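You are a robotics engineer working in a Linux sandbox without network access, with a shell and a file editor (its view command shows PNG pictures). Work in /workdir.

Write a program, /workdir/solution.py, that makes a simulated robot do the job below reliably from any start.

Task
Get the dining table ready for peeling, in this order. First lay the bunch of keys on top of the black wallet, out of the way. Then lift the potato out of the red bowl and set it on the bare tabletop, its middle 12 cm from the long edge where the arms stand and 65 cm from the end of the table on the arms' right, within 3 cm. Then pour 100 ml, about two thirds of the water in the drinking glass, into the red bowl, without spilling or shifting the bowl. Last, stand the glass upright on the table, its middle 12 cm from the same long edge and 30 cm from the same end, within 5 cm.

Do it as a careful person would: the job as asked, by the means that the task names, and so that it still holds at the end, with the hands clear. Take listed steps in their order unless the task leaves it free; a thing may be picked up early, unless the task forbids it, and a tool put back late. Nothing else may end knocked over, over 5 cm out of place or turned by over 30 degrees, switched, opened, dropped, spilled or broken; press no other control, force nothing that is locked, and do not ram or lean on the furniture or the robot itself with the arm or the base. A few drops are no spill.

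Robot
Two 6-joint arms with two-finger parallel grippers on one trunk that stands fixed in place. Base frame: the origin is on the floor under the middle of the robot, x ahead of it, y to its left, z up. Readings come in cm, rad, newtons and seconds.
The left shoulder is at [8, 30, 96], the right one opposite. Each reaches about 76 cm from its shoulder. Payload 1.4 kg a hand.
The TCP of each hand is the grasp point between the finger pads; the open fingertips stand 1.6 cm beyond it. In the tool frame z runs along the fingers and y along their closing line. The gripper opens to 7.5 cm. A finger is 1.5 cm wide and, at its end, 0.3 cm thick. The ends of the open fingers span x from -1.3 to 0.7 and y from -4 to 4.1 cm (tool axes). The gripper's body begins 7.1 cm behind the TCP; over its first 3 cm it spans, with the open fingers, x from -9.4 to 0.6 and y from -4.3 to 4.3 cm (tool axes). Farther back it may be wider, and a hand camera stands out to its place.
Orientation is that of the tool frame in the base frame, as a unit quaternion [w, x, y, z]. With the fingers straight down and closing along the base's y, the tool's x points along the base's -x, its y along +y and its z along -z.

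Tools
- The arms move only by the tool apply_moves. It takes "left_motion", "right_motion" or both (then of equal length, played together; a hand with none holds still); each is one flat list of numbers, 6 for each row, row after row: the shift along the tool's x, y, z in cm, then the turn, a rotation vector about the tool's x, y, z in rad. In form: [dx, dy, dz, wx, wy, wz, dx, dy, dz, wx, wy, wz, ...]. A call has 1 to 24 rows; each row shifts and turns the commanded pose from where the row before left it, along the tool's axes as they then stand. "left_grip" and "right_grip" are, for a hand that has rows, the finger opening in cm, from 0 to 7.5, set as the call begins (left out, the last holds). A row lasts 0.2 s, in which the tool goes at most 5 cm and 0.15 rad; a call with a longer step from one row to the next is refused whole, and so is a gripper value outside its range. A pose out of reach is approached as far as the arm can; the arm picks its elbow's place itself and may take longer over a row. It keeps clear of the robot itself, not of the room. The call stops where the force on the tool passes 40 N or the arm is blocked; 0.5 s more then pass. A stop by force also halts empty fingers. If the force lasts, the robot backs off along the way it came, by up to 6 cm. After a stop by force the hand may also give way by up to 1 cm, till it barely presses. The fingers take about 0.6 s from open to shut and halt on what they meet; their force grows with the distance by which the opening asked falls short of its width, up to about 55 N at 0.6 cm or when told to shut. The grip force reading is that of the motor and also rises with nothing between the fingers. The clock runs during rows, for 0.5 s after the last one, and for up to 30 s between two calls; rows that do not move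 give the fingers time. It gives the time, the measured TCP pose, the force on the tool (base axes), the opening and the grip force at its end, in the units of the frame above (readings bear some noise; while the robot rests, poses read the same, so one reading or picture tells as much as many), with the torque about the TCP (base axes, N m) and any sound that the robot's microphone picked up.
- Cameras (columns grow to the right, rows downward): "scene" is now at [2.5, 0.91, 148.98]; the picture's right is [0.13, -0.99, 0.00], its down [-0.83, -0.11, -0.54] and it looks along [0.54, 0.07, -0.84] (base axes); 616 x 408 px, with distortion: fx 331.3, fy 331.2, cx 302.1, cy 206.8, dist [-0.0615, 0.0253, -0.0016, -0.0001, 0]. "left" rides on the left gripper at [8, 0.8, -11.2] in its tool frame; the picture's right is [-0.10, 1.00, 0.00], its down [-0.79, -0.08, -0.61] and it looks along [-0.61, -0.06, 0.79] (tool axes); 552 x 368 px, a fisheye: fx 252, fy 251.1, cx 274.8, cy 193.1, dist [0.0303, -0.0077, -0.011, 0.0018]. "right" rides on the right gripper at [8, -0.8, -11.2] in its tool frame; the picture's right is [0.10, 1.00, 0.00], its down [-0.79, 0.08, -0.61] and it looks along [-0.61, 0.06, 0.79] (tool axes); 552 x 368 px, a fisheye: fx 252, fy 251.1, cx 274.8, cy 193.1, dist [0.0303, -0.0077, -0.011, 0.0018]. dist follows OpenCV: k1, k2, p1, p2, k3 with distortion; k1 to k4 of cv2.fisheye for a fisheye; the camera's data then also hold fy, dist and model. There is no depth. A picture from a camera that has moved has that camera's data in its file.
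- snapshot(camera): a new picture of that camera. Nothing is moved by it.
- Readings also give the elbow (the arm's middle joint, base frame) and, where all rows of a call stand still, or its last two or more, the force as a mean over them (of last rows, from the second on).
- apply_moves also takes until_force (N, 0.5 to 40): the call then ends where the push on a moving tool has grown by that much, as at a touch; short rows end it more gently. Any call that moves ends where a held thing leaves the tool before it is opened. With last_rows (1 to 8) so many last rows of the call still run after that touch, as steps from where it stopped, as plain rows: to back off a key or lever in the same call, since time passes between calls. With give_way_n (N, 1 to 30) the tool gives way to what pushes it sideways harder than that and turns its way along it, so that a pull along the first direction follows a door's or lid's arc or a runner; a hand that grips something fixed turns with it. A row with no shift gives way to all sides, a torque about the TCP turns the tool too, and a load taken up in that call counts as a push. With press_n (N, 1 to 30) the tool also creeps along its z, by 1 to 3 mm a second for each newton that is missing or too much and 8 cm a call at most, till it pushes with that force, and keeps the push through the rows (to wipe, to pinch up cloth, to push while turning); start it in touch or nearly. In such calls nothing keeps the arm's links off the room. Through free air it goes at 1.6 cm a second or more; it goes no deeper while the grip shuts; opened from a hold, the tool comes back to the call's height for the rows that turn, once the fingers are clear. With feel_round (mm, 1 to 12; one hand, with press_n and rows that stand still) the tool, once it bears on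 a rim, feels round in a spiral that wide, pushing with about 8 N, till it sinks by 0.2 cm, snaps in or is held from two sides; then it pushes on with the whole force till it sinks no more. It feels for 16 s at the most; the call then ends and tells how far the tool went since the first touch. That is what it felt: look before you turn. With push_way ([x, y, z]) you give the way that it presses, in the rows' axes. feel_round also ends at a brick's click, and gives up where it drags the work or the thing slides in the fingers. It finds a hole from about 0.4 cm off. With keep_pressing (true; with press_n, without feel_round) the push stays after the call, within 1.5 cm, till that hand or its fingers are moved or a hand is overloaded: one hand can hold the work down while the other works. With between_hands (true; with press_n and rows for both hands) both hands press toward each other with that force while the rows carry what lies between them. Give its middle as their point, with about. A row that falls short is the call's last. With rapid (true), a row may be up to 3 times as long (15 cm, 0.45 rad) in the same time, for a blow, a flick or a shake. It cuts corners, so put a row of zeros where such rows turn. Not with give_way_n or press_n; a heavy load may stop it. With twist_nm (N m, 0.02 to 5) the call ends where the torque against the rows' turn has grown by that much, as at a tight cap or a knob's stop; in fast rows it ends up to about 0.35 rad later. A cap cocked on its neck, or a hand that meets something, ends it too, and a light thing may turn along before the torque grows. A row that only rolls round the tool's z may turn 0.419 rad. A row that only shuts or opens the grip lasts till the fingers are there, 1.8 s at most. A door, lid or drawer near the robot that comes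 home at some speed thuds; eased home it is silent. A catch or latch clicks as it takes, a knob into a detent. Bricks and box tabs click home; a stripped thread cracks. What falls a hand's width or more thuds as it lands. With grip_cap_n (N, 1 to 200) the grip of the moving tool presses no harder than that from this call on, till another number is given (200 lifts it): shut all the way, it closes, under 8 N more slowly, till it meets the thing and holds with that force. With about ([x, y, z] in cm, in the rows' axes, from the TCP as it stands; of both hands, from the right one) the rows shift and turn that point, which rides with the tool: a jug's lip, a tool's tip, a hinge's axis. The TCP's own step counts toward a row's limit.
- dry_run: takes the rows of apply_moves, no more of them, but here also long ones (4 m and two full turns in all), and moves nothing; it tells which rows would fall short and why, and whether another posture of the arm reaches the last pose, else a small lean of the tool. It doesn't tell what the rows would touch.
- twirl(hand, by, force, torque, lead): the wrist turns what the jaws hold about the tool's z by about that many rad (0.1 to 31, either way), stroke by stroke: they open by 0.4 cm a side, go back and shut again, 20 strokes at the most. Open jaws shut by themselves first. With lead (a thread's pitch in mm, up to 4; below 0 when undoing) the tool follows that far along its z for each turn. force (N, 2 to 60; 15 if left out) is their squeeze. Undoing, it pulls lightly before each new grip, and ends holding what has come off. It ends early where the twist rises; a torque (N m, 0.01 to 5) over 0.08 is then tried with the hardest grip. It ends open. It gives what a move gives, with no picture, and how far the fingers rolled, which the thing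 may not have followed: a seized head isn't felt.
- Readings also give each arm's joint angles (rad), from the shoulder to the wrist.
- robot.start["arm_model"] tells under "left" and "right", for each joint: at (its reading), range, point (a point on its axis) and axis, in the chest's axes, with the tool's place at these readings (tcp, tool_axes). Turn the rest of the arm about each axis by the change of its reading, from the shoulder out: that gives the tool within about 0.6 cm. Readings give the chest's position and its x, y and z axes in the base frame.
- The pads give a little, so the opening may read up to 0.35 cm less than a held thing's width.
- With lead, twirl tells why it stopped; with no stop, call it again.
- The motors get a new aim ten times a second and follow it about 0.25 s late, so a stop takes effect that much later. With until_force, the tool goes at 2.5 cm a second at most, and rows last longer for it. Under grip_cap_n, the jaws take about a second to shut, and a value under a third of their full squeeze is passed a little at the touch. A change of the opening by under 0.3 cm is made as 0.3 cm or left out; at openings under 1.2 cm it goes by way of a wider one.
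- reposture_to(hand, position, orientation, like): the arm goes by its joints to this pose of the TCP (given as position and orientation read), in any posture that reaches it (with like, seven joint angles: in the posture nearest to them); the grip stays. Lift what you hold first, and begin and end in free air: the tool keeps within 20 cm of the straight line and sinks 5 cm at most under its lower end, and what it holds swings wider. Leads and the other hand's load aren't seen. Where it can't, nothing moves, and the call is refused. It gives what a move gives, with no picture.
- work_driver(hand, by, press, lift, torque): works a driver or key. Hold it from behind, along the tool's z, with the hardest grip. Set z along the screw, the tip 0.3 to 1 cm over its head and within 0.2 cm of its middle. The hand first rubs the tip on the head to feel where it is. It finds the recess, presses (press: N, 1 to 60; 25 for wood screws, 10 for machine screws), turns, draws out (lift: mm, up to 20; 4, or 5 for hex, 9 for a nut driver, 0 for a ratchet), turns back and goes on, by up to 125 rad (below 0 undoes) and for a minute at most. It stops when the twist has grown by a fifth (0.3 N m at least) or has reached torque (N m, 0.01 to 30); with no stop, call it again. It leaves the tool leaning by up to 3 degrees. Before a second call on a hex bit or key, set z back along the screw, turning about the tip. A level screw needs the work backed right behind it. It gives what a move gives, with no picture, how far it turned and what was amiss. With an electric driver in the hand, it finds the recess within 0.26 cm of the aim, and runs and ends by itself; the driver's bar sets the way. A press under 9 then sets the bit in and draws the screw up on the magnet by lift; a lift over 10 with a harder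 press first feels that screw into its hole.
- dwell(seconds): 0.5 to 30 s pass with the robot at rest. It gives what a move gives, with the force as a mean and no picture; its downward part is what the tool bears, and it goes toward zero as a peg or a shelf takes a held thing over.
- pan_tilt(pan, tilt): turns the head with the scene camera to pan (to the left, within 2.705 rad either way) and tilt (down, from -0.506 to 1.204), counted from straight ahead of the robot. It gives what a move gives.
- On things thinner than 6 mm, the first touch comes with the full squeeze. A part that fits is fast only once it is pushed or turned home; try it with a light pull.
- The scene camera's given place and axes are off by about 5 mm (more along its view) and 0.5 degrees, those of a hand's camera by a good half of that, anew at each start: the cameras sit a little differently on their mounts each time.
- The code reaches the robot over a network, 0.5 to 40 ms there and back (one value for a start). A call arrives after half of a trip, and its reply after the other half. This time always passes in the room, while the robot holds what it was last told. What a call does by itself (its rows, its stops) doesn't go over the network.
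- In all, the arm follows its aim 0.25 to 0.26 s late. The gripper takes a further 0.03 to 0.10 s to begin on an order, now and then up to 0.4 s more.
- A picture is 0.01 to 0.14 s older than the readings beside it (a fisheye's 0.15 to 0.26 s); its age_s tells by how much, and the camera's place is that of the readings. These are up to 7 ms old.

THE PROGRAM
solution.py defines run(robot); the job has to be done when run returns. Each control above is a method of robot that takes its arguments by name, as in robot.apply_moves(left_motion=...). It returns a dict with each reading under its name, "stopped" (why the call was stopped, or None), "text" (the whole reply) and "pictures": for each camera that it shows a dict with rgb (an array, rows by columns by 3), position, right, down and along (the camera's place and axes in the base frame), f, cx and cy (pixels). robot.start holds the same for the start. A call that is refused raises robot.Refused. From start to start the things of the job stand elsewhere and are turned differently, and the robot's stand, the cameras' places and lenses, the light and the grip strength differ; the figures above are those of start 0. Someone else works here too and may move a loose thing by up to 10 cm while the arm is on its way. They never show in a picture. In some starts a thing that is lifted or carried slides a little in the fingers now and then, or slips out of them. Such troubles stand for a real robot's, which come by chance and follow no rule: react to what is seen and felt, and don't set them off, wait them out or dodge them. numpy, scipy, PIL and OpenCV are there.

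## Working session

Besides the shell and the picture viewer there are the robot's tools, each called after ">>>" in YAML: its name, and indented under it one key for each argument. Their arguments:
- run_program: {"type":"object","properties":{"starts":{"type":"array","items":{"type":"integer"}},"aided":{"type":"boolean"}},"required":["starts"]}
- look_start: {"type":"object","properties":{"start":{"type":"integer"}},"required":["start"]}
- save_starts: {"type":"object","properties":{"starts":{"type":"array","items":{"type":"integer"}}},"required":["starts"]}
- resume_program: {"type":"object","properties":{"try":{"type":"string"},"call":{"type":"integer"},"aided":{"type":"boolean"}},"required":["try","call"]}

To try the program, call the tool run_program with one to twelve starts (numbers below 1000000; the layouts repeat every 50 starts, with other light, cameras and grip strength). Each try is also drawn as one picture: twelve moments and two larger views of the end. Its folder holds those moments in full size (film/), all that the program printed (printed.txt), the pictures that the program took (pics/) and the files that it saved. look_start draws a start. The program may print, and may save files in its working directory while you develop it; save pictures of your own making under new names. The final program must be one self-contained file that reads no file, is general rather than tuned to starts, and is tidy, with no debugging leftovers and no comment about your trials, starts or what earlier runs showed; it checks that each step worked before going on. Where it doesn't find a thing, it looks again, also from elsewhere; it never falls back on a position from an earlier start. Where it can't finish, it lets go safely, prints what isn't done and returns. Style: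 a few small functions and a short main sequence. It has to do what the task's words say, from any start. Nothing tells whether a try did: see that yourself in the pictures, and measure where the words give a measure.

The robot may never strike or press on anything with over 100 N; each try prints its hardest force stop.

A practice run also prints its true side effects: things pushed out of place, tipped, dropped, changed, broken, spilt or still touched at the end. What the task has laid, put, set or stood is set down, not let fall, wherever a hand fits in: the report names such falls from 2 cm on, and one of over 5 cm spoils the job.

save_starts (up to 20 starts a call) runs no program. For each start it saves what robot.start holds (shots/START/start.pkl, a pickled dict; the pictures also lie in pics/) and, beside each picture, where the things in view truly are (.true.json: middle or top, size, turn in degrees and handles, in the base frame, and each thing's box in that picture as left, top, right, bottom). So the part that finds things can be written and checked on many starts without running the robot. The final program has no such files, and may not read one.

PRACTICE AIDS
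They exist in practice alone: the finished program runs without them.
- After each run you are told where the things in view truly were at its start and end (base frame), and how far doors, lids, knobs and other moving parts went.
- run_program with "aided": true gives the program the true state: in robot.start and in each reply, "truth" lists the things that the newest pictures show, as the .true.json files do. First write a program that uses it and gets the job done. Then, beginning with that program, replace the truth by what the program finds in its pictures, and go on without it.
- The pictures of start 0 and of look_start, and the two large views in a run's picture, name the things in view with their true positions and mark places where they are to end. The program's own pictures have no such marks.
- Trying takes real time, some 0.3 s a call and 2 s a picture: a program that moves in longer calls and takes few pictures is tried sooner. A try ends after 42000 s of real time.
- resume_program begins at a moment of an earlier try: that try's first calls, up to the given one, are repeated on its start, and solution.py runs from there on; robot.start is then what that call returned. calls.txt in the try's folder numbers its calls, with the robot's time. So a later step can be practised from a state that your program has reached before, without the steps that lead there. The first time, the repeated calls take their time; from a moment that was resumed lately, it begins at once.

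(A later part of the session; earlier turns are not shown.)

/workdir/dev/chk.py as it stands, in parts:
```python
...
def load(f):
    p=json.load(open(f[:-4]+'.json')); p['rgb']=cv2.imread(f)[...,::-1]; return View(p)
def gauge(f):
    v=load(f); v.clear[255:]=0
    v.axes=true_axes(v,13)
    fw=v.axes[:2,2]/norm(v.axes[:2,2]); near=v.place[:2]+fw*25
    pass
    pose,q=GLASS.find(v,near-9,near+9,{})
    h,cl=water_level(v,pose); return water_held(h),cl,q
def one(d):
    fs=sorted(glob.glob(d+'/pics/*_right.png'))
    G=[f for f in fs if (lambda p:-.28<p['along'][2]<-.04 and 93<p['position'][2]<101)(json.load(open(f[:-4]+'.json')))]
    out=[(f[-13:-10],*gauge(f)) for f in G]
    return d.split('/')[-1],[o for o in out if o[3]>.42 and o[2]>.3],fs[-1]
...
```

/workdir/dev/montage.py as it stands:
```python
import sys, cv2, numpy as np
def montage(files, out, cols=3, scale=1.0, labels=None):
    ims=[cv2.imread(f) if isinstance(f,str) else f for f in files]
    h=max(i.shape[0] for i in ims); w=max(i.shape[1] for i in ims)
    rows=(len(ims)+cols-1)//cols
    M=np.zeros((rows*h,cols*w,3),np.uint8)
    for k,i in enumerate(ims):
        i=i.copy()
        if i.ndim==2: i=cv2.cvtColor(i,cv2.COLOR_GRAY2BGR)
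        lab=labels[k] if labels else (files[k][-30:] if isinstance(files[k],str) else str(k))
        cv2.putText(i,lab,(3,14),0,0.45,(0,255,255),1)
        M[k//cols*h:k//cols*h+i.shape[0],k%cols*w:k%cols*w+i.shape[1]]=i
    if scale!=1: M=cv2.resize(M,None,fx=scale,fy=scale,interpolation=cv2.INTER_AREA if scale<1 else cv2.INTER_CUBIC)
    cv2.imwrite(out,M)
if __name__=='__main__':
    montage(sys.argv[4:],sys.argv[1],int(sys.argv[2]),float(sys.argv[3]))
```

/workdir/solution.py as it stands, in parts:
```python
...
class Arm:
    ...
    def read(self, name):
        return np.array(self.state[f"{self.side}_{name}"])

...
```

>>> run_program:
  starts: [30,31,32,33,34,35,36,37,38,39]
  aided: false

```text
start 30: the program ran to its end; ended at 235 s after 139 calls; force stops 0; side effects: none; picture: runs/057_start30/film.png
truly, at the start (base frame, cm): bunch of keys middle [59.2, 8.0, 79.3], turned -36.0 degrees; wallet middle [61.4, 27.8, 79.9], turned 168.0 degrees; potato middle [61.0, -18.0, 81.7], turned 180.0 degrees; dining table top [87.0, 5.0, 79.0], turned -180.0 degrees; glass middle [66.5, -36.7, 84.5], turned -108.0 degrees; bowl middle [61.0, -18.0, 82.0], turned -180.0 degrees; charging plug middle [79.8, 25.4, 79.4], turned -108.0 degrees
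truly, at the end (base frame, cm): bunch of keys middle [62.4, 27.3, 81.1], turned 14.0 degrees; wallet middle [61.4, 27.8, 79.9], turned 168.0 degrees; potato middle [58.1, 0.1, 81.2], turned -147.0 degrees; dining table top [87.0, 5.0, 79.0], turned -180.0 degrees; glass middle [58.8, -35.2, 84.5], turned -113.0 degrees; bowl middle [61.0, -18.0, 82.0], turned -180.0 degrees
The table is ready.

start 31: the program ran to its end; ended at 283 s after 163 calls; force stops 0; side effects: none; picture: runs/057_start31/film.png
truly, at the start (base frame, cm): bunch of keys middle [51.5, 3.6, 79.3], turned -10.0 degrees; wallet middle [59.9, 35.5, 79.9], turned -24.0 degrees; potato middle [61.0, -18.0, 81.7], turned 180.0 degrees; dining table top [87.0, 5.0, 79.0], turned -180.0 degrees; glass middle [61.1, -31.4, 84.5], turned 110.0 degrees; bowl middle [61.0, -18.0, 82.0], turned -180.0 degrees; charging plug middle [79.8, 25.4, 79.4], turned -108.0 degrees
truly, at the end (base frame, cm): bunch of keys middle [60.0, 35.6, 81.1], turned 80.0 degrees; wallet middle [59.9, 35.5, 79.9], turned -24.0 degrees; potato middle [58.1, 0.0, 81.2], turned -150.0 degrees; dining table top [87.0, 5.0, 79.0], turned -180.0 degrees; glass middle [58.7, -34.9, 84.5], turned 101.0 degrees; bowl middle [61.0, -18.0, 82.0], turned 180.0 degrees
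Trouble: the hand does not hold the keys
The table is ready.

start 32: the program ran to its end; ended at 225 s after 141 calls; force stops 0; side effects: none; picture: runs/057_start32/film.png
truly, at the start (base frame, cm): bunch of keys middle [49.9, 11.7, 79.3], turned -138.0 degrees; wallet middle [60.1, 31.3, 79.9], turned -102.0 degrees; potato middle [61.0, -18.0, 81.7], turned 180.0 degrees; dining table top [87.0, 5.0, 79.0], turned -180.0 degrees; glass middle [59.6, -41.5, 84.5], turned 25.0 degrees; bowl middle [61.0, -18.0, 82.0], turned -180.0 degrees; charging plug middle [79.8, 25.4, 79.4], turned -108.0 degrees
truly, at the end (base frame, cm): bunch of keys middle [60.6, 30.9, 81.1], turned -94.0 degrees; wallet middle [60.1, 31.3, 79.9], turned -102.0 degrees; potato middle [58.7, 0.8, 81.2], turned -149.0 degrees; dining table top [87.0, 5.0, 79.0], turned -180.0 degrees; glass middle [58.9, -34.6, 84.5], turned 30.0 degrees; bowl middle [61.0, -18.0, 82.0], turned 180.0 degrees
The table is ready.

start 33: the program ran to its end; ended at 238 s after 140 calls; force stops 0; side effects: none; picture: runs/057_start33/film.png
truly, at the start (base frame, cm): bunch of keys middle [59.5, 21.9, 79.3], turned -63.0 degrees; wallet middle [63.8, 34.8, 79.9], turned -73.0 degrees; potato middle [61.0, -8.0, 81.7], turned 180.0 degrees; dining table top [87.0, 15.0, 79.0], turned -180.0 degrees; glass middle [53.0, -29.0, 84.5], turned -28.0 degrees; bowl middle [61.0, -8.0, 82.0], turned -180.0 degrees; charging plug middle [79.8, 35.4, 79.4], turned -108.0 degrees
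truly, at the end (base frame, cm): bunch of keys middle [64.5, 34.6, 81.1], turned -65.0 degrees; wallet middle [63.8, 34.8, 79.9], turned -73.0 degrees; potato middle [58.0, 10.0, 81.2], turned -140.0 degrees; dining table top [87.0, 15.0, 79.0], turned -180.0 degrees; glass middle [58.1, -24.7, 84.5], turned -20.0 degrees; bowl middle [61.0, -8.0, 82.0], turned 180.0 degrees
The table is ready.

start 34: the program ran to its end; ended at 229 s after 140 calls; force stops 0; side effects: none; picture: runs/057_start34/film.png
truly, at the start (base frame, cm): bunch of keys middle [60.8, 10.8, 79.3], turned -7.0 degrees; wallet middle [51.6, 25.8, 79.9], turned 2.0 degrees; potato middle [61.0, -18.0, 81.7], turned 180.0 degrees; dining table top [87.0, 5.0, 79.0], turned -180.0 degrees; glass middle [53.5, -47.2, 84.5], turned -53.0 degrees; bowl middle [61.0, -18.0, 82.0], turned -180.0 degrees; charging plug middle [79.8, 25.4, 79.4], turned -108.0 degrees
truly, at the end (base frame, cm): bunch of keys middle [52.4, 25.1, 81.1], turned 15.0 degrees; wallet middle [51.6, 25.8, 79.9], turned 2.0 degrees; potato middle [59.0, 0.1, 81.2], turned -151.0 degrees; dining table top [87.0, 5.0, 79.0], turned -180.0 degrees; glass middle [59.1, -35.0, 84.5], turned -34.0 degrees; bowl middle [61.0, -18.0, 82.0], turned 180.0 degrees
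The table is ready.

start 35: the program ran to its end; ended at 228 s after 139 calls; force stops 0; side effects: none; picture: runs/057_start35/film.png
truly, at the start (base frame, cm): bunch of keys middle [50.7, 4.2, 79.3], turned -164.0 degrees; wallet middle [61.5, 35.8, 79.9], turned 1.0 degrees; potato middle [61.0, -18.0, 81.7], turned 180.0 degrees; dining table top [87.0, 5.0, 79.0], turned -180.0 degrees; glass middle [52.7, -39.2, 84.5], turned 96.0 degrees; bowl middle [61.0, -18.0, 82.0], turned -180.0 degrees; charging plug middle [79.8, 25.4, 79.4], turned -108.0 degrees
truly, at the end (base frame, cm): bunch of keys middle [63.2, 35.9, 81.1], turned -105.0 degrees; wallet middle [61.5, 35.8, 79.9], turned 1.0 degrees; potato middle [58.6, -0.6, 81.2], turned -149.0 degrees; dining table top [87.0, 5.0, 79.0], turned -180.0 degrees; glass middle [58.5, -35.3, 84.5], turned 104.0 degrees; bowl middle [61.0, -18.0, 82.0], turned 180.0 degrees
The table is ready.

start 36: the program ran to its end; ended at 231 s after 141 calls; force stops 0; side effects: none; picture: runs/057_start36/film.png
truly, at the start (base frame, cm): bunch of keys middle [56.1, 5.6, 79.3], turned 94.0 degrees; wallet middle [51.5, 25.3, 79.9], turned -87.0 degrees; potato middle [61.0, -23.0, 81.7], turned 180.0 degrees; dining table top [87.0, 0.0, 79.0], turned -180.0 degrees; glass middle [67.9, -46.0, 84.5], turned -72.0 degrees; bowl middle [61.0, -23.0, 82.0], turned -180.0 degrees; charging plug middle [79.8, 20.4, 79.4], turned -108.0 degrees
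truly, at the end (base frame, cm): bunch of keys middle [52.8, 25.3, 81.1], turned 99.0 degrees; wallet middle [51.6, 25.4, 79.9], turned -87.0 degrees; potato middle [58.9, -4.2, 81.2], turned -156.0 degrees; dining table top [87.0, 0.0, 79.0], turned -180.0 degrees; glass middle [59.7, -39.7, 84.5], turned -78.0 degrees; bowl middle [61.0, -23.0, 82.0], turned 180.0 degrees
The table is ready.

start 37: the program ran to its end; ended at 234 s after 143 calls; force stops 0; side effects: none; picture: runs/057_start37/film.png
truly, at the start (base frame, cm): bunch of keys middle [52.5, 0.0, 79.3], turned -62.0 degrees; wallet middle [58.9, 20.5, 79.9], turned -171.0 degrees; potato middle [61.0, -18.0, 81.7], turned 180.0 degrees; dining table top [87.0, 5.0, 79.0], turned -180.0 degrees; glass middle [66.0, -34.2, 84.5], turned -179.0 degrees; bowl middle [61.0, -18.0, 82.0], turned -180.0 degrees; charging plug middle [79.8, 25.4, 79.4], turned -108.0 degrees
truly, at the end (base frame, cm): bunch of keys middle [59.7, 20.2, 81.1], turned -77.0 degrees; wallet middle [58.9, 20.5, 79.9], turned -171.0 degrees; potato middle [58.8, -0.1, 81.2], turned -153.0 degrees; dining table top [87.0, 5.0, 79.0], turned -180.0 degrees; glass middle [58.7, -35.3, 84.5], turned 174.0 degrees; bowl middle [61.0, -18.0, 82.0], turned 180.0 degrees
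The table is ready.

start 38: the program ran to its end; ended at 239 s after 142 calls; force stops 0; side effects: none; picture: runs/057_start38/film.png
truly, at the start (base frame, cm): bunch of keys middle [61.5, 10.0, 79.3], turned -37.0 degrees; wallet middle [57.9, 28.1, 79.9], turned -141.0 degrees; potato middle [61.0, -18.0, 81.7], turned 180.0 degrees; dining table top [87.0, 5.0, 79.0], turned -180.0 degrees; glass middle [60.2, -44.7, 84.5], turned 151.0 degrees; bowl middle [61.0, -18.0, 82.0], turned -180.0 degrees; charging plug middle [79.8, 25.4, 79.4], turned -108.0 degrees
truly, at the end (base frame, cm): bunch of keys middle [58.8, 27.8, 81.1], turned -69.0 degrees; wallet middle [58.0, 28.1, 79.9], turned -141.0 degrees; potato middle [58.7, 0.1, 81.2], turned -145.0 degrees; dining table top [87.0, 5.0, 79.0], turned -180.0 degrees; glass middle [59.6, -34.9, 84.5], turned 156.0 degrees; bowl middle [61.0, -18.0, 82.0], turned 180.0 degrees
The table is ready.

start 39: the program ran to its end; ended at 282 s after 169 calls; force stops 0; side effects: none; picture: runs/057_start39/film.png
truly, at the start (base frame, cm): bunch of keys middle [59.7, 10.9, 79.3], turned -55.0 degrees; wallet middle [62.6, 37.9, 79.9], turned -1.0 degrees; potato middle [61.0, -18.0, 81.7], turned 180.0 degrees; dining table top [87.0, 5.0, 79.0], turned -180.0 degrees; glass middle [50.4, -37.0, 84.5], turned 110.0 degrees; bowl middle [61.0, -18.0, 82.0], turned -180.0 degrees; charging plug middle [79.8, 25.4, 79.4], turned -108.0 degrees
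truly, at the end (base frame, cm): bunch of keys middle [63.2, 37.5, 81.1], turned -100.0 degrees; wallet middle [62.6, 37.9, 79.9], turned -1.0 degrees; potato middle [58.3, -0.2, 81.2], turned -153.0 degrees; dining table top [87.0, 5.0, 79.0], turned -180.0 degrees; glass middle [58.9, -35.3, 84.5], turned 112.0 degrees; bowl middle [61.0, -18.0, 82.0], turned 180.0 degrees
Trouble: the hand does not hold the keys
The table is ready.
```

```bash
cd /workdir/dev; python3 chk.py 057
```

```text
057_start30 106 151 ml (0.72) | 157 55 ml (0.51) -> poured 96
057_start31 134 147 ml (0.77) | 185 56 ml (0.69) -> poured 91
057_start32 104 151 ml (0.80) | 159 57 ml (0.73) -> poured 93
057_start33 107 149 ml (0.77) | 159 52 ml (0.55) -> poured 97
057_start34 105 152 ml (0.70) | 159 62 ml (0.71) -> poured 90
057_start35 104 151 ml (0.71) | 156 57 ml (0.61) -> poured 94
057_start36 104 151 ml (0.77) | 158 55 ml (0.60) -> poured 96
057_start37 106 147 ml (0.78) | 162 57 ml (0.65) -> poured 90
057_start38 108 150 ml (0.78) | 160 49 ml (0.44) -> poured 102
057_start39  
```

View /tmp/m.png

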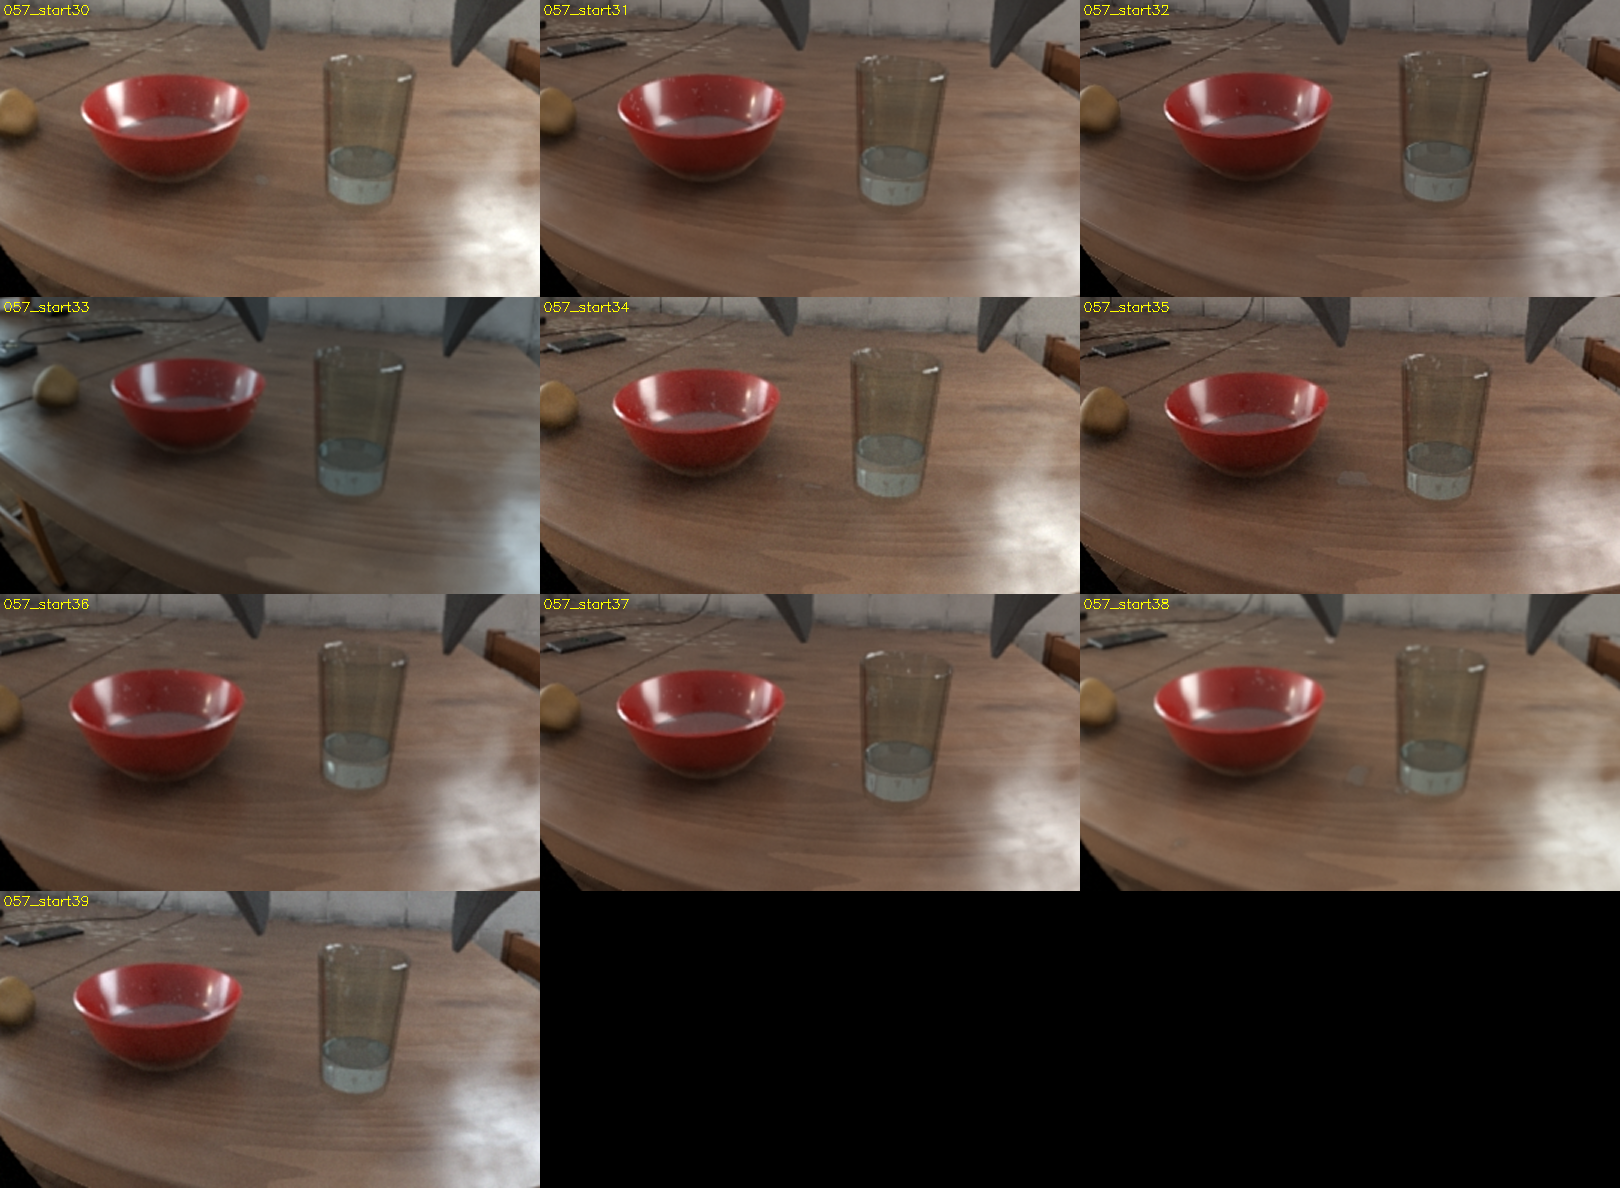

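```bash
cd /workdir/dev; python3 - <<'E'
import glob,json
from chk import *
for f in sorted(glob.glob('/workdir/runs/057_start39/pics/*_right.png')):
    p=json.load(open(f[:-4]+'.json')); print(f[-13:],p['position'],p['along'],np.round(gauge(f),2) if 92<p['position'][2]<101 else '')
E
```

```text
000_right.png [31.81, -30.75, 99.52] [0.6119, 0.0604, -0.7886] [34.33  0.27  0.23]
100_right.png [22.18, -26.84, 104.21] [0.9973, 0.0579, -0.0443] 
103_right.png [25.77, -25.83, 106.37] [0.8726, 0.4638, -0.153] 
108_right.png [39.61, -19.53, 95.73] [0.9952, 0.091, -0.034] [59.72  0.22  0.3 ]
140_right.png [24.3, -34.01, 97.95] [0.9943, -0.1002, -0.0355] [151.37   0.71   0.56]
143_right.png [27.38, -34.29, 85.89] [0.9635, -0.0994, 0.2486] 
154_right.png [36.08, -35.72, 84.68] [0.9593, -0.1025, 0.2631] 
163_right.png [42.7, -35.33, 85.02] [0.9586, 0.1138, 0.2611] 
166_right.png [42.25, -35.35, 89.67] [0.9608, 0.1207, 0.2497] 
177_right.png [43.85, -34.74, 90.74] [0.9642, -0.0267, 0.2636] 
190_right.png [32.19, -33.56, 97.86] [0.9987, -0.0405, -0.0319] [52.36  0.49  0.61]
```

>>> run_program:
  starts: [40,41,42,43,44,45,46,47,48,49]
  aided: false

```text
start 40: the program ran to its end; ended at 233 s after 143 calls; force stops 0; side effects: none; picture: runs/058_start40/film.png
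truly, at the start (base frame, cm): bunch of keys middle [63.8, 6.2, 79.3], turned 76.0 degrees; wallet middle [60.9, 28.7, 79.9], turned -69.0 degrees; potato middle [61.0, -18.0, 81.7], turned 180.0 degrees; dining table top [87.0, 5.0, 79.0], turned -180.0 degrees; glass middle [68.0, -49.0, 84.5], turned -111.0 degrees; bowl middle [61.0, -18.0, 82.0], turned -180.0 degrees; charging plug middle [79.8, 25.4, 79.4], turned -108.0 degrees
truly, at the end (base frame, cm): bunch of keys middle [61.9, 28.5, 81.1], turned 112.0 degrees; wallet middle [60.9, 28.7, 79.9], turned -69.0 degrees; potato middle [59.1, 0.3, 81.2], turned -149.0 degrees; dining table top [87.0, 5.0, 79.0], turned -180.0 degrees; glass middle [59.5, -34.9, 84.5], turned -99.0 degrees; bowl middle [61.0, -18.0, 82.0], turned 180.0 degrees
The table is ready.

start 41: the program ran to its end; ended at 230 s after 139 calls; force stops 0; side effects: none; picture: runs/058_start41/film.png
truly, at the start (base frame, cm): bunch of keys middle [55.7, 1.8, 79.3], turned -156.0 degrees; wallet middle [52.4, 30.6, 79.9], turned -112.0 degrees; potato middle [61.0, -18.0, 81.7], turned 180.0 degrees; dining table top [87.0, 5.0, 79.0], turned -180.0 degrees; glass middle [55.5, -50.4, 84.5], turned -121.0 degrees; bowl middle [61.0, -18.0, 82.0], turned -180.0 degrees; charging plug middle [79.8, 25.4, 79.4], turned -108.0 degrees
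truly, at the end (base frame, cm): bunch of keys middle [53.0, 30.5, 81.1], turned -101.0 degrees; wallet middle [52.4, 30.6, 79.9], turned -112.0 degrees; potato middle [58.8, 0.4, 81.2], turned -152.0 degrees; dining table top [87.0, 5.0, 79.0], turned -180.0 degrees; glass middle [58.9, -35.0, 84.5], turned -105.0 degrees; bowl middle [61.0, -18.0, 82.0], turned 180.0 degrees
The table is ready.

start 42: the program ran to its end; ended at 231 s after 140 calls; force stops 0; side effects: none; picture: runs/058_start42/film.png
truly, at the start (base frame, cm): bunch of keys middle [57.6, 7.0, 79.3], turned 143.0 degrees; wallet middle [50.1, 22.5, 79.9], turned 3.0 degrees; potato middle [61.0, -18.0, 81.7], turned 180.0 degrees; dining table top [87.0, 5.0, 79.0], turned -180.0 degrees; glass middle [49.9, -33.4, 84.5], turned 56.0 degrees; bowl middle [61.0, -18.0, 82.0], turned -180.0 degrees; charging plug middle [79.8, 25.4, 79.4], turned -108.0 degrees
truly, at the end (base frame, cm): bunch of keys middle [51.2, 22.2, 81.1], turned 103.0 degrees; wallet middle [50.1, 22.5, 79.9], turned 3.0 degrees; potato middle [58.9, 0.5, 81.2], turned -150.0 degrees; dining table top [87.0, 5.0, 79.0], turned -180.0 degrees; glass middle [59.6, -34.6, 84.5], turned 57.0 degrees; bowl middle [61.0, -18.0, 82.0], turned 180.0 degrees
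The table is ready.

start 43: the program ran to its end; ended at 229 s after 140 calls; force stops 0; side effects: none; picture: runs/058_start43/film.png
truly, at the start (base frame, cm): bunch of keys middle [64.0, 8.3, 79.3], turned 96.0 degrees; wallet middle [63.4, 34.3, 79.9], turned 39.0 degrees; potato middle [61.0, -13.0, 81.7], turned 180.0 degrees; dining table top [87.0, 10.0, 79.0], turned -180.0 degrees; glass middle [58.9, -27.4, 84.5], turned 1.0 degrees; bowl middle [61.0, -13.0, 82.0], turned -180.0 degrees; charging plug middle [79.8, 30.4, 79.4], turned -108.0 degrees
truly, at the end (base frame, cm): bunch of keys middle [63.8, 34.2, 81.1], turned 107.0 degrees; wallet middle [63.4, 34.3, 79.9], turned 39.0 degrees; potato middle [58.6, 5.0, 81.2], turned -144.0 degrees; dining table top [87.0, 10.0, 79.0], turned -180.0 degrees; glass middle [58.6, -30.3, 84.5], turned -2.0 degrees; bowl middle [61.0, -13.0, 82.0], turned 180.0 degrees
The table is ready.

start 44: the program ran to its end; ended at 291 s after 183 calls; force stops 0; side effects: none; picture: runs/058_start44/film.png
truly, at the start (base frame, cm): bunch of keys middle [58.8, 14.0, 79.3], turned -132.0 degrees; wallet middle [50.8, 29.8, 79.9], turned -103.0 degrees; potato middle [61.0, -13.0, 81.7], turned 180.0 degrees; dining table top [87.0, 10.0, 79.0], turned -180.0 degrees; glass middle [68.8, -39.5, 84.5], turned -106.0 degrees; bowl middle [61.0, -13.0, 82.0], turned -180.0 degrees; charging plug middle [79.8, 30.4, 79.4], turned -108.0 degrees
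truly, at the end (base frame, cm): bunch of keys middle [51.9, 29.6, 81.1], turned -100.0 degrees; wallet middle [50.8, 29.9, 79.9], turned -103.0 degrees; potato middle [59.0, 5.1, 81.2], turned -144.0 degrees; dining table top [87.0, 10.0, 79.0], turned -180.0 degrees; glass middle [59.3, -29.8, 84.5], turned -116.0 degrees; bowl middle [61.0, -13.0, 82.0], turned 180.0 degrees
Trouble: the glass has slid in the fingers
The table is ready.

start 45: the program ran to its end; ended at 238 s after 143 calls; force stops 0; side effects: none; picture: runs/058_start45/film.png
truly, at the start (base frame, cm): bunch of keys middle [54.1, 0.3, 79.3], turned 103.0 degrees; wallet middle [64.9, 25.8, 79.9], turned 46.0 degrees; potato middle [61.0, -18.0, 81.7], turned 180.0 degrees; dining table top [87.0, 5.0, 79.0], turned -180.0 degrees; glass middle [73.1, -39.9, 84.5], turned -174.0 degrees; bowl middle [61.0, -18.0, 82.0], turned -180.0 degrees; charging plug middle [79.8, 25.4, 79.4], turned -108.0 degrees
truly, at the end (base frame, cm): bunch of keys middle [65.6, 25.6, 81.1], turned 107.0 degrees; wallet middle [64.9, 25.8, 79.9], turned 46.0 degrees; potato middle [58.1, 0.2, 81.2], turned -148.0 degrees; dining table top [87.0, 5.0, 79.0], turned -180.0 degrees; glass middle [58.4, -34.7, 84.5], turned -168.0 degrees; bowl middle [61.0, -18.0, 82.0], turned 180.0 degrees
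The table is ready.

start 46: the program ran to its end; ended at 224 s after 137 calls; force stops 0; side effects: none; picture: runs/058_start46/film.png
truly, at the start (base frame, cm): bunch of keys middle [59.1, 19.0, 79.3], turned 108.0 degrees; wallet middle [57.4, 34.4, 79.9], turned 97.0 degrees; potato middle [61.0, -18.0, 81.7], turned 180.0 degrees; dining table top [87.0, 5.0, 79.0], turned -180.0 degrees; glass middle [49.8, -42.5, 84.5], turned -134.0 degrees; bowl middle [61.0, -18.0, 82.0], turned -180.0 degrees; charging plug middle [79.8, 25.4, 79.4], turned -108.0 degrees
truly, at the end (base frame, cm): bunch of keys middle [58.6, 34.7, 81.1], turned 108.0 degrees; wallet middle [57.4, 34.4, 79.9], turned 97.0 degrees; potato middle [58.4, 0.5, 81.2], turned -149.0 degrees; dining table top [87.0, 5.0, 79.0], turned -180.0 degrees; glass middle [58.7, -34.5, 84.5], turned -121.0 degrees; bowl middle [61.0, -18.0, 82.0], turned 180.0 degrees
The table is ready.

start 47: the program ran to its end; ended at 235 s after 142 calls; force stops 0; side effects: none; picture: runs/058_start47/film.png
truly, at the start (base frame, cm): bunch of keys middle [60.6, 3.3, 79.3], turned 110.0 degrees; wallet middle [64.8, 25.4, 79.9], turned -106.0 degrees; potato middle [66.0, -23.0, 81.7], turned 180.0 degrees; dining table top [92.0, 0.0, 79.0], turned -180.0 degrees; glass middle [71.6, -38.5, 84.5], turned -13.0 degrees; bowl middle [66.0, -23.0, 82.0], turned -180.0 degrees
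truly, at the end (base frame, cm): bunch of keys middle [66.1, 25.7, 81.1], turned 109.0 degrees; wallet middle [64.8, 25.4, 79.9], turned -106.0 degrees; potato middle [64.0, -5.1, 81.2], turned -158.0 degrees; dining table top [92.0, 0.0, 79.0], turned -180.0 degrees; glass middle [64.2, -40.7, 84.5], turned -30.0 degrees; bowl middle [66.0, -23.0, 82.0], turned 180.0 degrees
The table is ready.

start 48: the program ran to its end; ended at 227 s after 139 calls; force stops 0; side effects: none; picture: runs/058_start48/film.png
truly, at the start (base frame, cm): bunch of keys middle [58.1, -0.3, 79.3], turned 92.0 degrees; wallet middle [61.1, 34.9, 79.9], turned 134.0 degrees; potato middle [61.0, -18.0, 81.7], turned 180.0 degrees; dining table top [87.0, 5.0, 79.0], turned -180.0 degrees; glass middle [59.9, -31.9, 84.5], turned 12.0 degrees; bowl middle [61.0, -18.0, 82.0], turned -180.0 degrees; charging plug middle [79.8, 25.4, 79.4], turned -108.0 degrees
truly, at the end (base frame, cm): bunch of keys middle [61.9, 35.0, 81.1], turned 105.0 degrees; wallet middle [61.1, 34.9, 79.9], turned 134.0 degrees; potato middle [58.5, -0.1, 81.2], turned -147.0 degrees; dining table top [87.0, 5.0, 79.0], turned -180.0 degrees; glass middle [57.9, -34.9, 84.5], turned 14.0 degrees; bowl middle [61.0, -18.0, 82.0], turned 180.0 degrees
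The table is ready.

start 49: the program ran to its end; ended at 230 s after 142 calls; force stops 0; side effects: none; picture: runs/058_start49/film.png
truly, at the start (base frame, cm): bunch of keys middle [63.6, 13.7, 79.3], turned 1.0 degrees; wallet middle [51.4, 13.0, 79.9], turned -165.0 degrees; potato middle [61.0, -18.0, 81.7], turned 180.0 degrees; dining table top [87.0, 5.0, 79.0], turned -180.0 degrees; glass middle [52.8, -42.2, 84.5], turned -81.0 degrees; bowl middle [61.0, -18.0, 82.0], turned -180.0 degrees; charging plug middle [79.8, 25.4, 79.4], turned -108.0 degrees
truly, at the end (base frame, cm): bunch of keys middle [52.1, 12.1, 81.1], turned 6.0 degrees; wallet middle [51.4, 12.9, 79.9], turned -165.0 degrees; potato middle [58.5, 0.0, 81.2], turned -150.0 degrees; dining table top [87.0, 5.0, 79.0], turned -180.0 degrees; glass middle [58.9, -35.4, 84.5], turned -73.0 degrees; bowl middle [61.0, -18.0, 82.0], turned 180.0 degrees
The table is ready.
```

```bash
cd /workdir/dev; sed -i "s/-.28<p\['along'\]\[2\]<-.04/-.33<p['along'][2]<.03/" chk.py; python3 chk.py 058; python3 - <<'E'
import numpy as np
# end positions from the reports: table y, table x, keys, wallet, potato, glass
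R={40:(87,5,(61.9,28.5),(60.9,28.7),(59.1,.3),(59.5,-34.9)),41:(87,5,(53,30.5),(52.4,30.6),(58.8,.4),(58.9,-35)),
42:(87,5,(51.2,22.2),(50.1,22.5),(58.9,.5),(59.6,-34.6)),43:(87,10,(63.8,34.2),(63.4,34.3),(58.6,5),(58.6,-30.3)),
44:(87,10,(51.9,29.6),(50.8,29.9),(59,5.1),(59.3,-29.8)),45:(87,5,(65.6,25.6),(64.9,25.8),(58.1,.2),(58.4,-34.7)),
46:(87,5,(58.6,34.7),(57.4,34.4),(58.4,.5),(58.7,-34.5)),47:(92,0,(66.1,25.7),(64.8,25.4),(64,-5.1),(64.2,-40.7)),
48:(87,5,(61.9,35),(61.1,34.9),(58.5,-.1),(57.9,-34.9)),49:(87,5,(52.1,12.1),(51.4,12.9),(58.5,0),(58.9,-35.4))}
d=lambda a,b:np.hypot(a[0]-b[0],a[1]-b[1])
for s,(x,y,k,w,p,g) in R.items(): print(s,'keys %.1f potato %.1f glass %.1f'%(d(k,w),d(p,(x-29,y-5)),d(g,(x-29,y-40))))
E
```

```text
058_start40 105 153 ml (0.80) | 161 60 ml (0.74) -> poured 93
058_start41 105 150 ml (0.77) | 157 59 ml (0.77) -> poured 91
058_start42 106 151 ml (0.75) | 158 55 ml (0.68) -> poured 96
058_start43 106 149 ml (0.70) | 158 53 ml (0.47) -> poured 96
058_start44 105 151 ml (0.81) | 152 145 ml (0.57) | 204 58 ml (0.76) -> poured 94
058_start45 106 151 ml (0.80) | 161 60 ml (0.72) -> poured 91
058_start46 104 149 ml (0.76) | 154 56 ml (0.73) -> poured 93
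058_start47 108 148 ml (0.71) | 161 48 ml (0.46) -> poured 99
058_start48 105 147 ml (0.68) | 157 54 ml (0.48) -> poured 93
058_start49 106 150 ml (0.77) | 161 56 ml (0.66) -> poured 94
40 keys 1.0 potato 1.1 glass 1.5
41 keys 0.6 potato 0.9 glass 0.9
42 keys 1.1 potato 1.0 glass 1.6
43 keys 0.4 potato 0.6 glass 0.7
44 keys 1.1 potato 1.0 glass 1.3
45 keys 0.7 potato 0.2 glass 0.5
46 keys 1.2 potato 0.6 glass 0.9
47 keys 1.3 potato 1.0 glass 1.4
48 keys 0.8 potato 0.5 glass 0.1
49 keys 1.1 potato 0.5 glass 1.0
```

View /tmp/m.png

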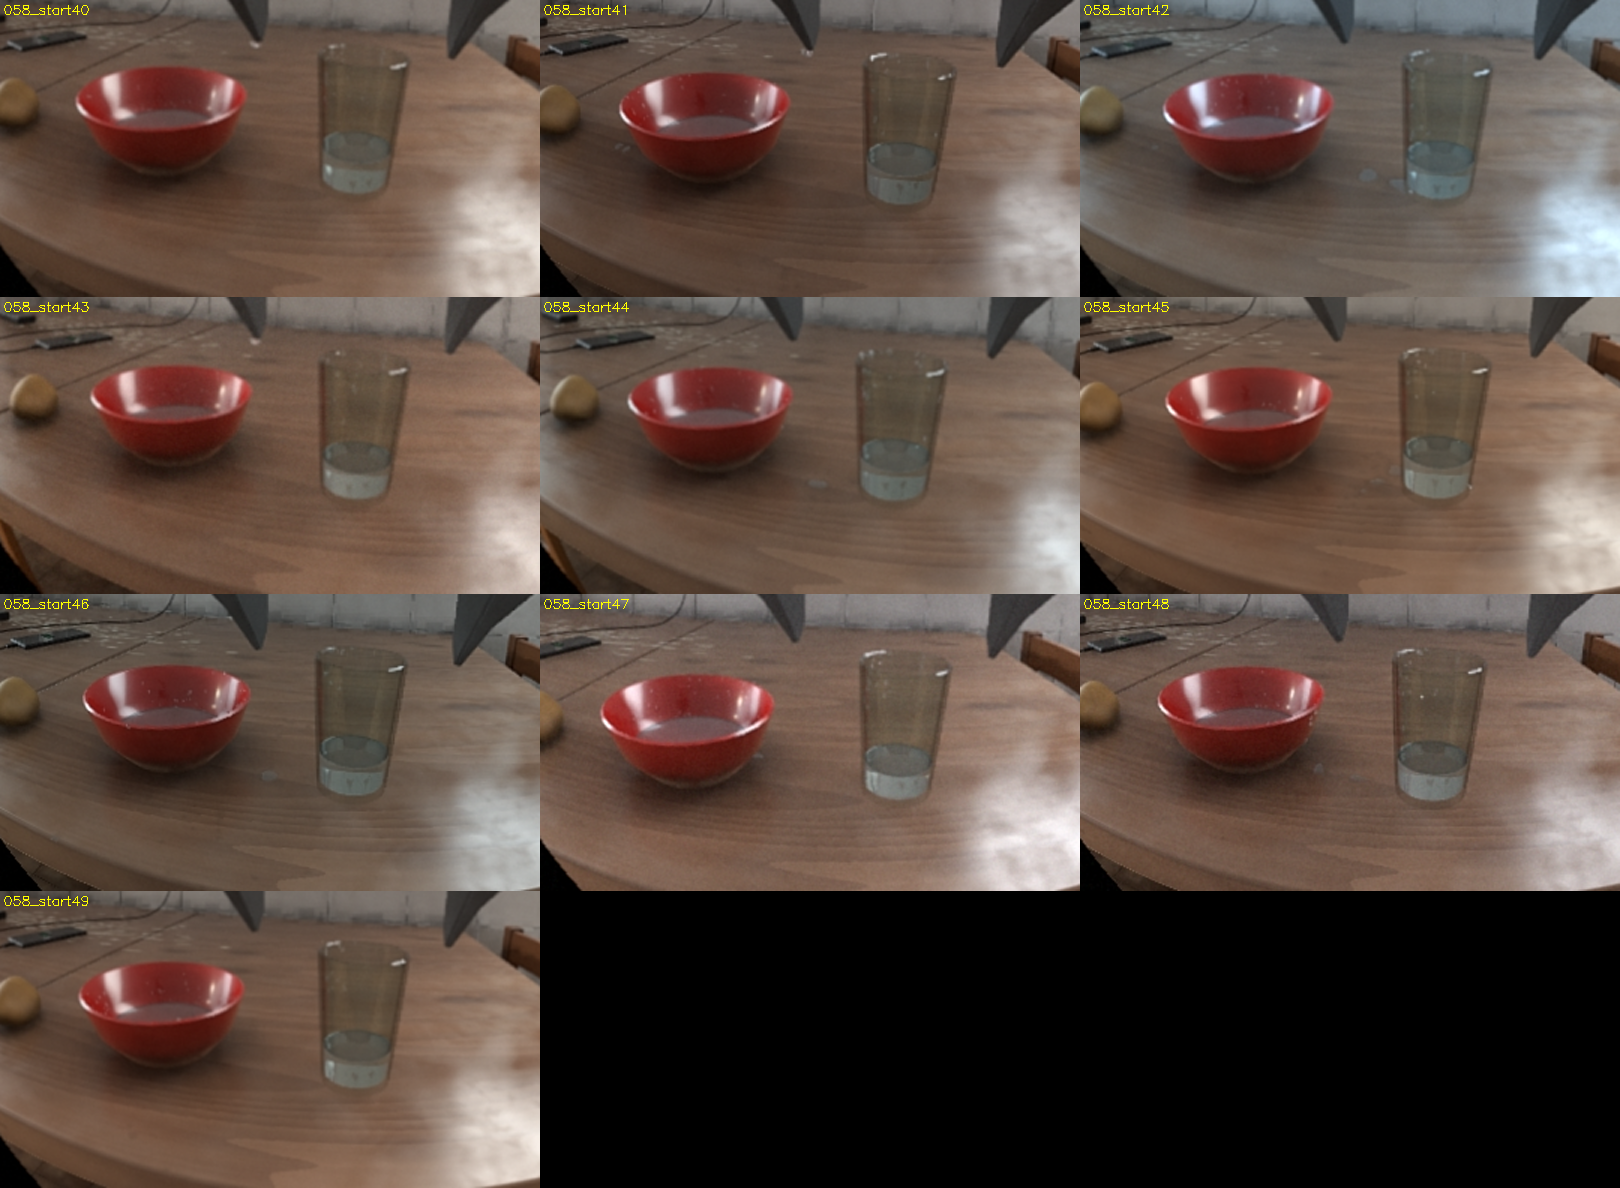

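View /workdir/runs/058_start44/film.png

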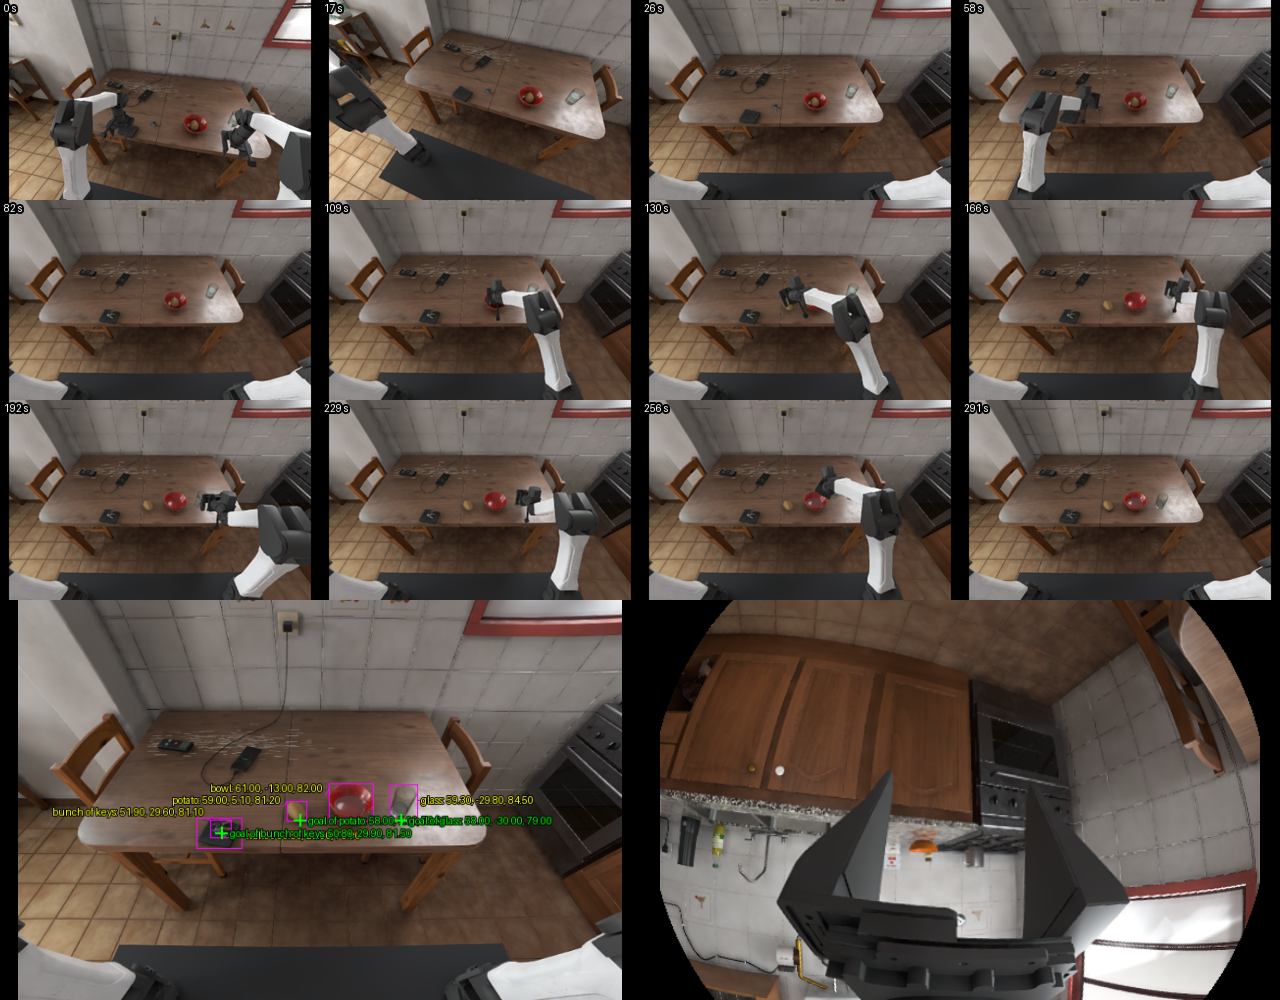

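```bash
cd /workdir; for r in 055_start20 057_start39 058_start49; do cmp solution.py runs/$r/solution.py && echo same as $r; done; grep -n -i -E "truth|pickle|open\(|trial|start [0-9]|debug|earlier run" solution.py; python3 - <<'E'
import ast,sys,glob,cv2
t=ast.parse(open('/workdir/solution.py').read())
src=open('/workdir/solution.py').read()
import re
names=[n.name for n in ast.walk(t) if isinstance(n,(ast.FunctionDef,ast.ClassDef))]
print('unused:',[n for n in names if len(re.findall(r'\b'+n+r'\b',src))<2 and n not in('run','__init__')])
sys.path.insert(0,'/workdir/dev')
from montage import montage
ims=[];lab=[]
for r in ('055_start21','057_start31','057_start39'):
    fs=sorted(glob.glob(f'/workdir/runs/{r}/pics/*_left.png'))[3:6]
    print(r,[f[-12:] for f in sorted(glob.glob(f'/workdir/runs/{r}/pics/*.png'))][8:18])
    print(' '.join(l.split()[0]+':'+l.split()[-1][:5] for l in open(f'/workdir/runs/{r}/calls.txt').read().strip().split('\n')[27:52]))
    for f in fs: ims.append(cv2.imread(f)[::-1,::-1]); lab.append(r+' '+f[-12:])
montage(ims,'/tmp/m.png',3,0.9,lab)
E
```

```text
same as 055_start20
same as 057_start39
same as 058_start49
unused: []
055_start21 ['025_left.png', '028_left.png', '033_left.png', '57_scene.png', '064_left.png', '078_left.png', '92_scene.png', '96_right.png', '99_right.png', '04_right.png']
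28:dwell 29:snaps 30:apply 31:apply 32:apply 33:apply 34:apply 35:apply 36:apply 37:apply 38:apply 39:dwell 40:apply 41:apply 42:apply 43:apply 44:apply 45:apply 46:pan_t 47:dwell 48:snaps 49:apply 50:apply 51:apply 52:dwell
057_start31 ['025_left.png', '028_left.png', '033_left.png', '56_scene.png', '063_left.png', '078_left.png', '93_scene.png', '97_right.png', '00_right.png', '05_right.png']
28:dwell 29:snaps 30:apply 31:apply 32:apply 33:apply 34:apply 35:apply 36:apply 37:dwell 38:apply 39:apply 40:apply 41:apply 42:apply 43:apply 44:pan_t 45:dwell 46:snaps 47:apply 48:apply 49:apply 50:dwell 51:snaps 52:apply
057_start39 ['025_left.png', '028_left.png', '033_left.png', '59_scene.png', '066_left.png', '079_left.png', '96_scene.png', '00_right.png', '03_right.png', '08_right.png']
28:dwell 29:snaps 30:apply 31:apply 32:apply 33:apply 34:apply 35:apply 36:apply 37:apply 38:apply 39:dwell 40:dwell 41:apply 42:apply 43:apply 44:apply 45:apply 46:apply 47:pan_t 48:dwell 49:snaps 50:apply 51:apply 52:apply
```

View /tmp/m.png

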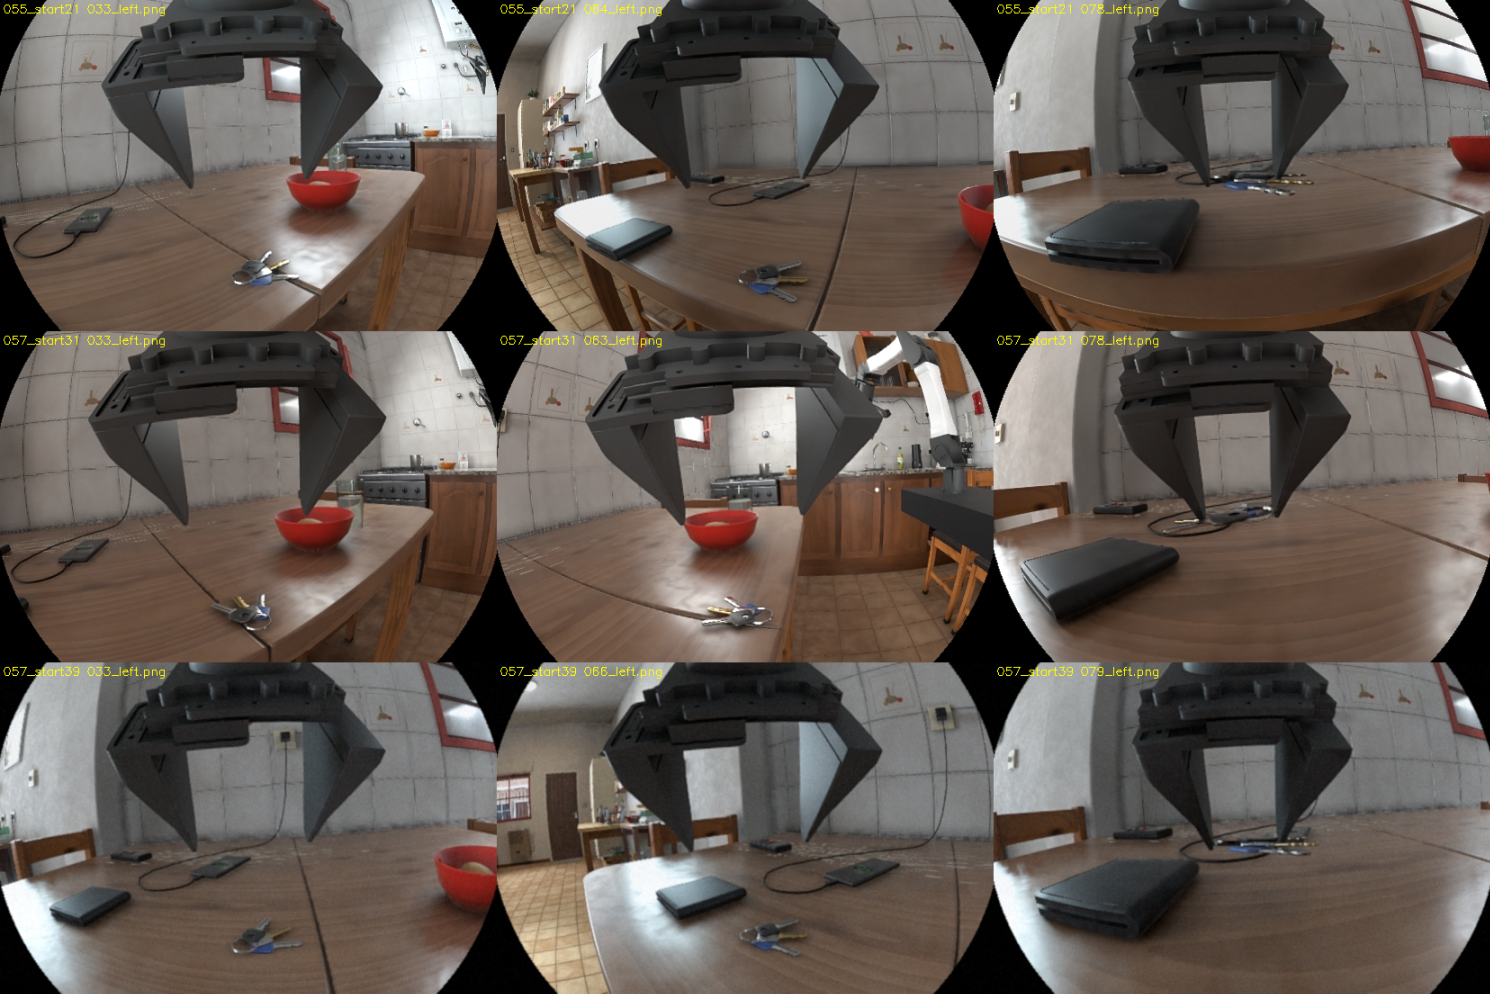

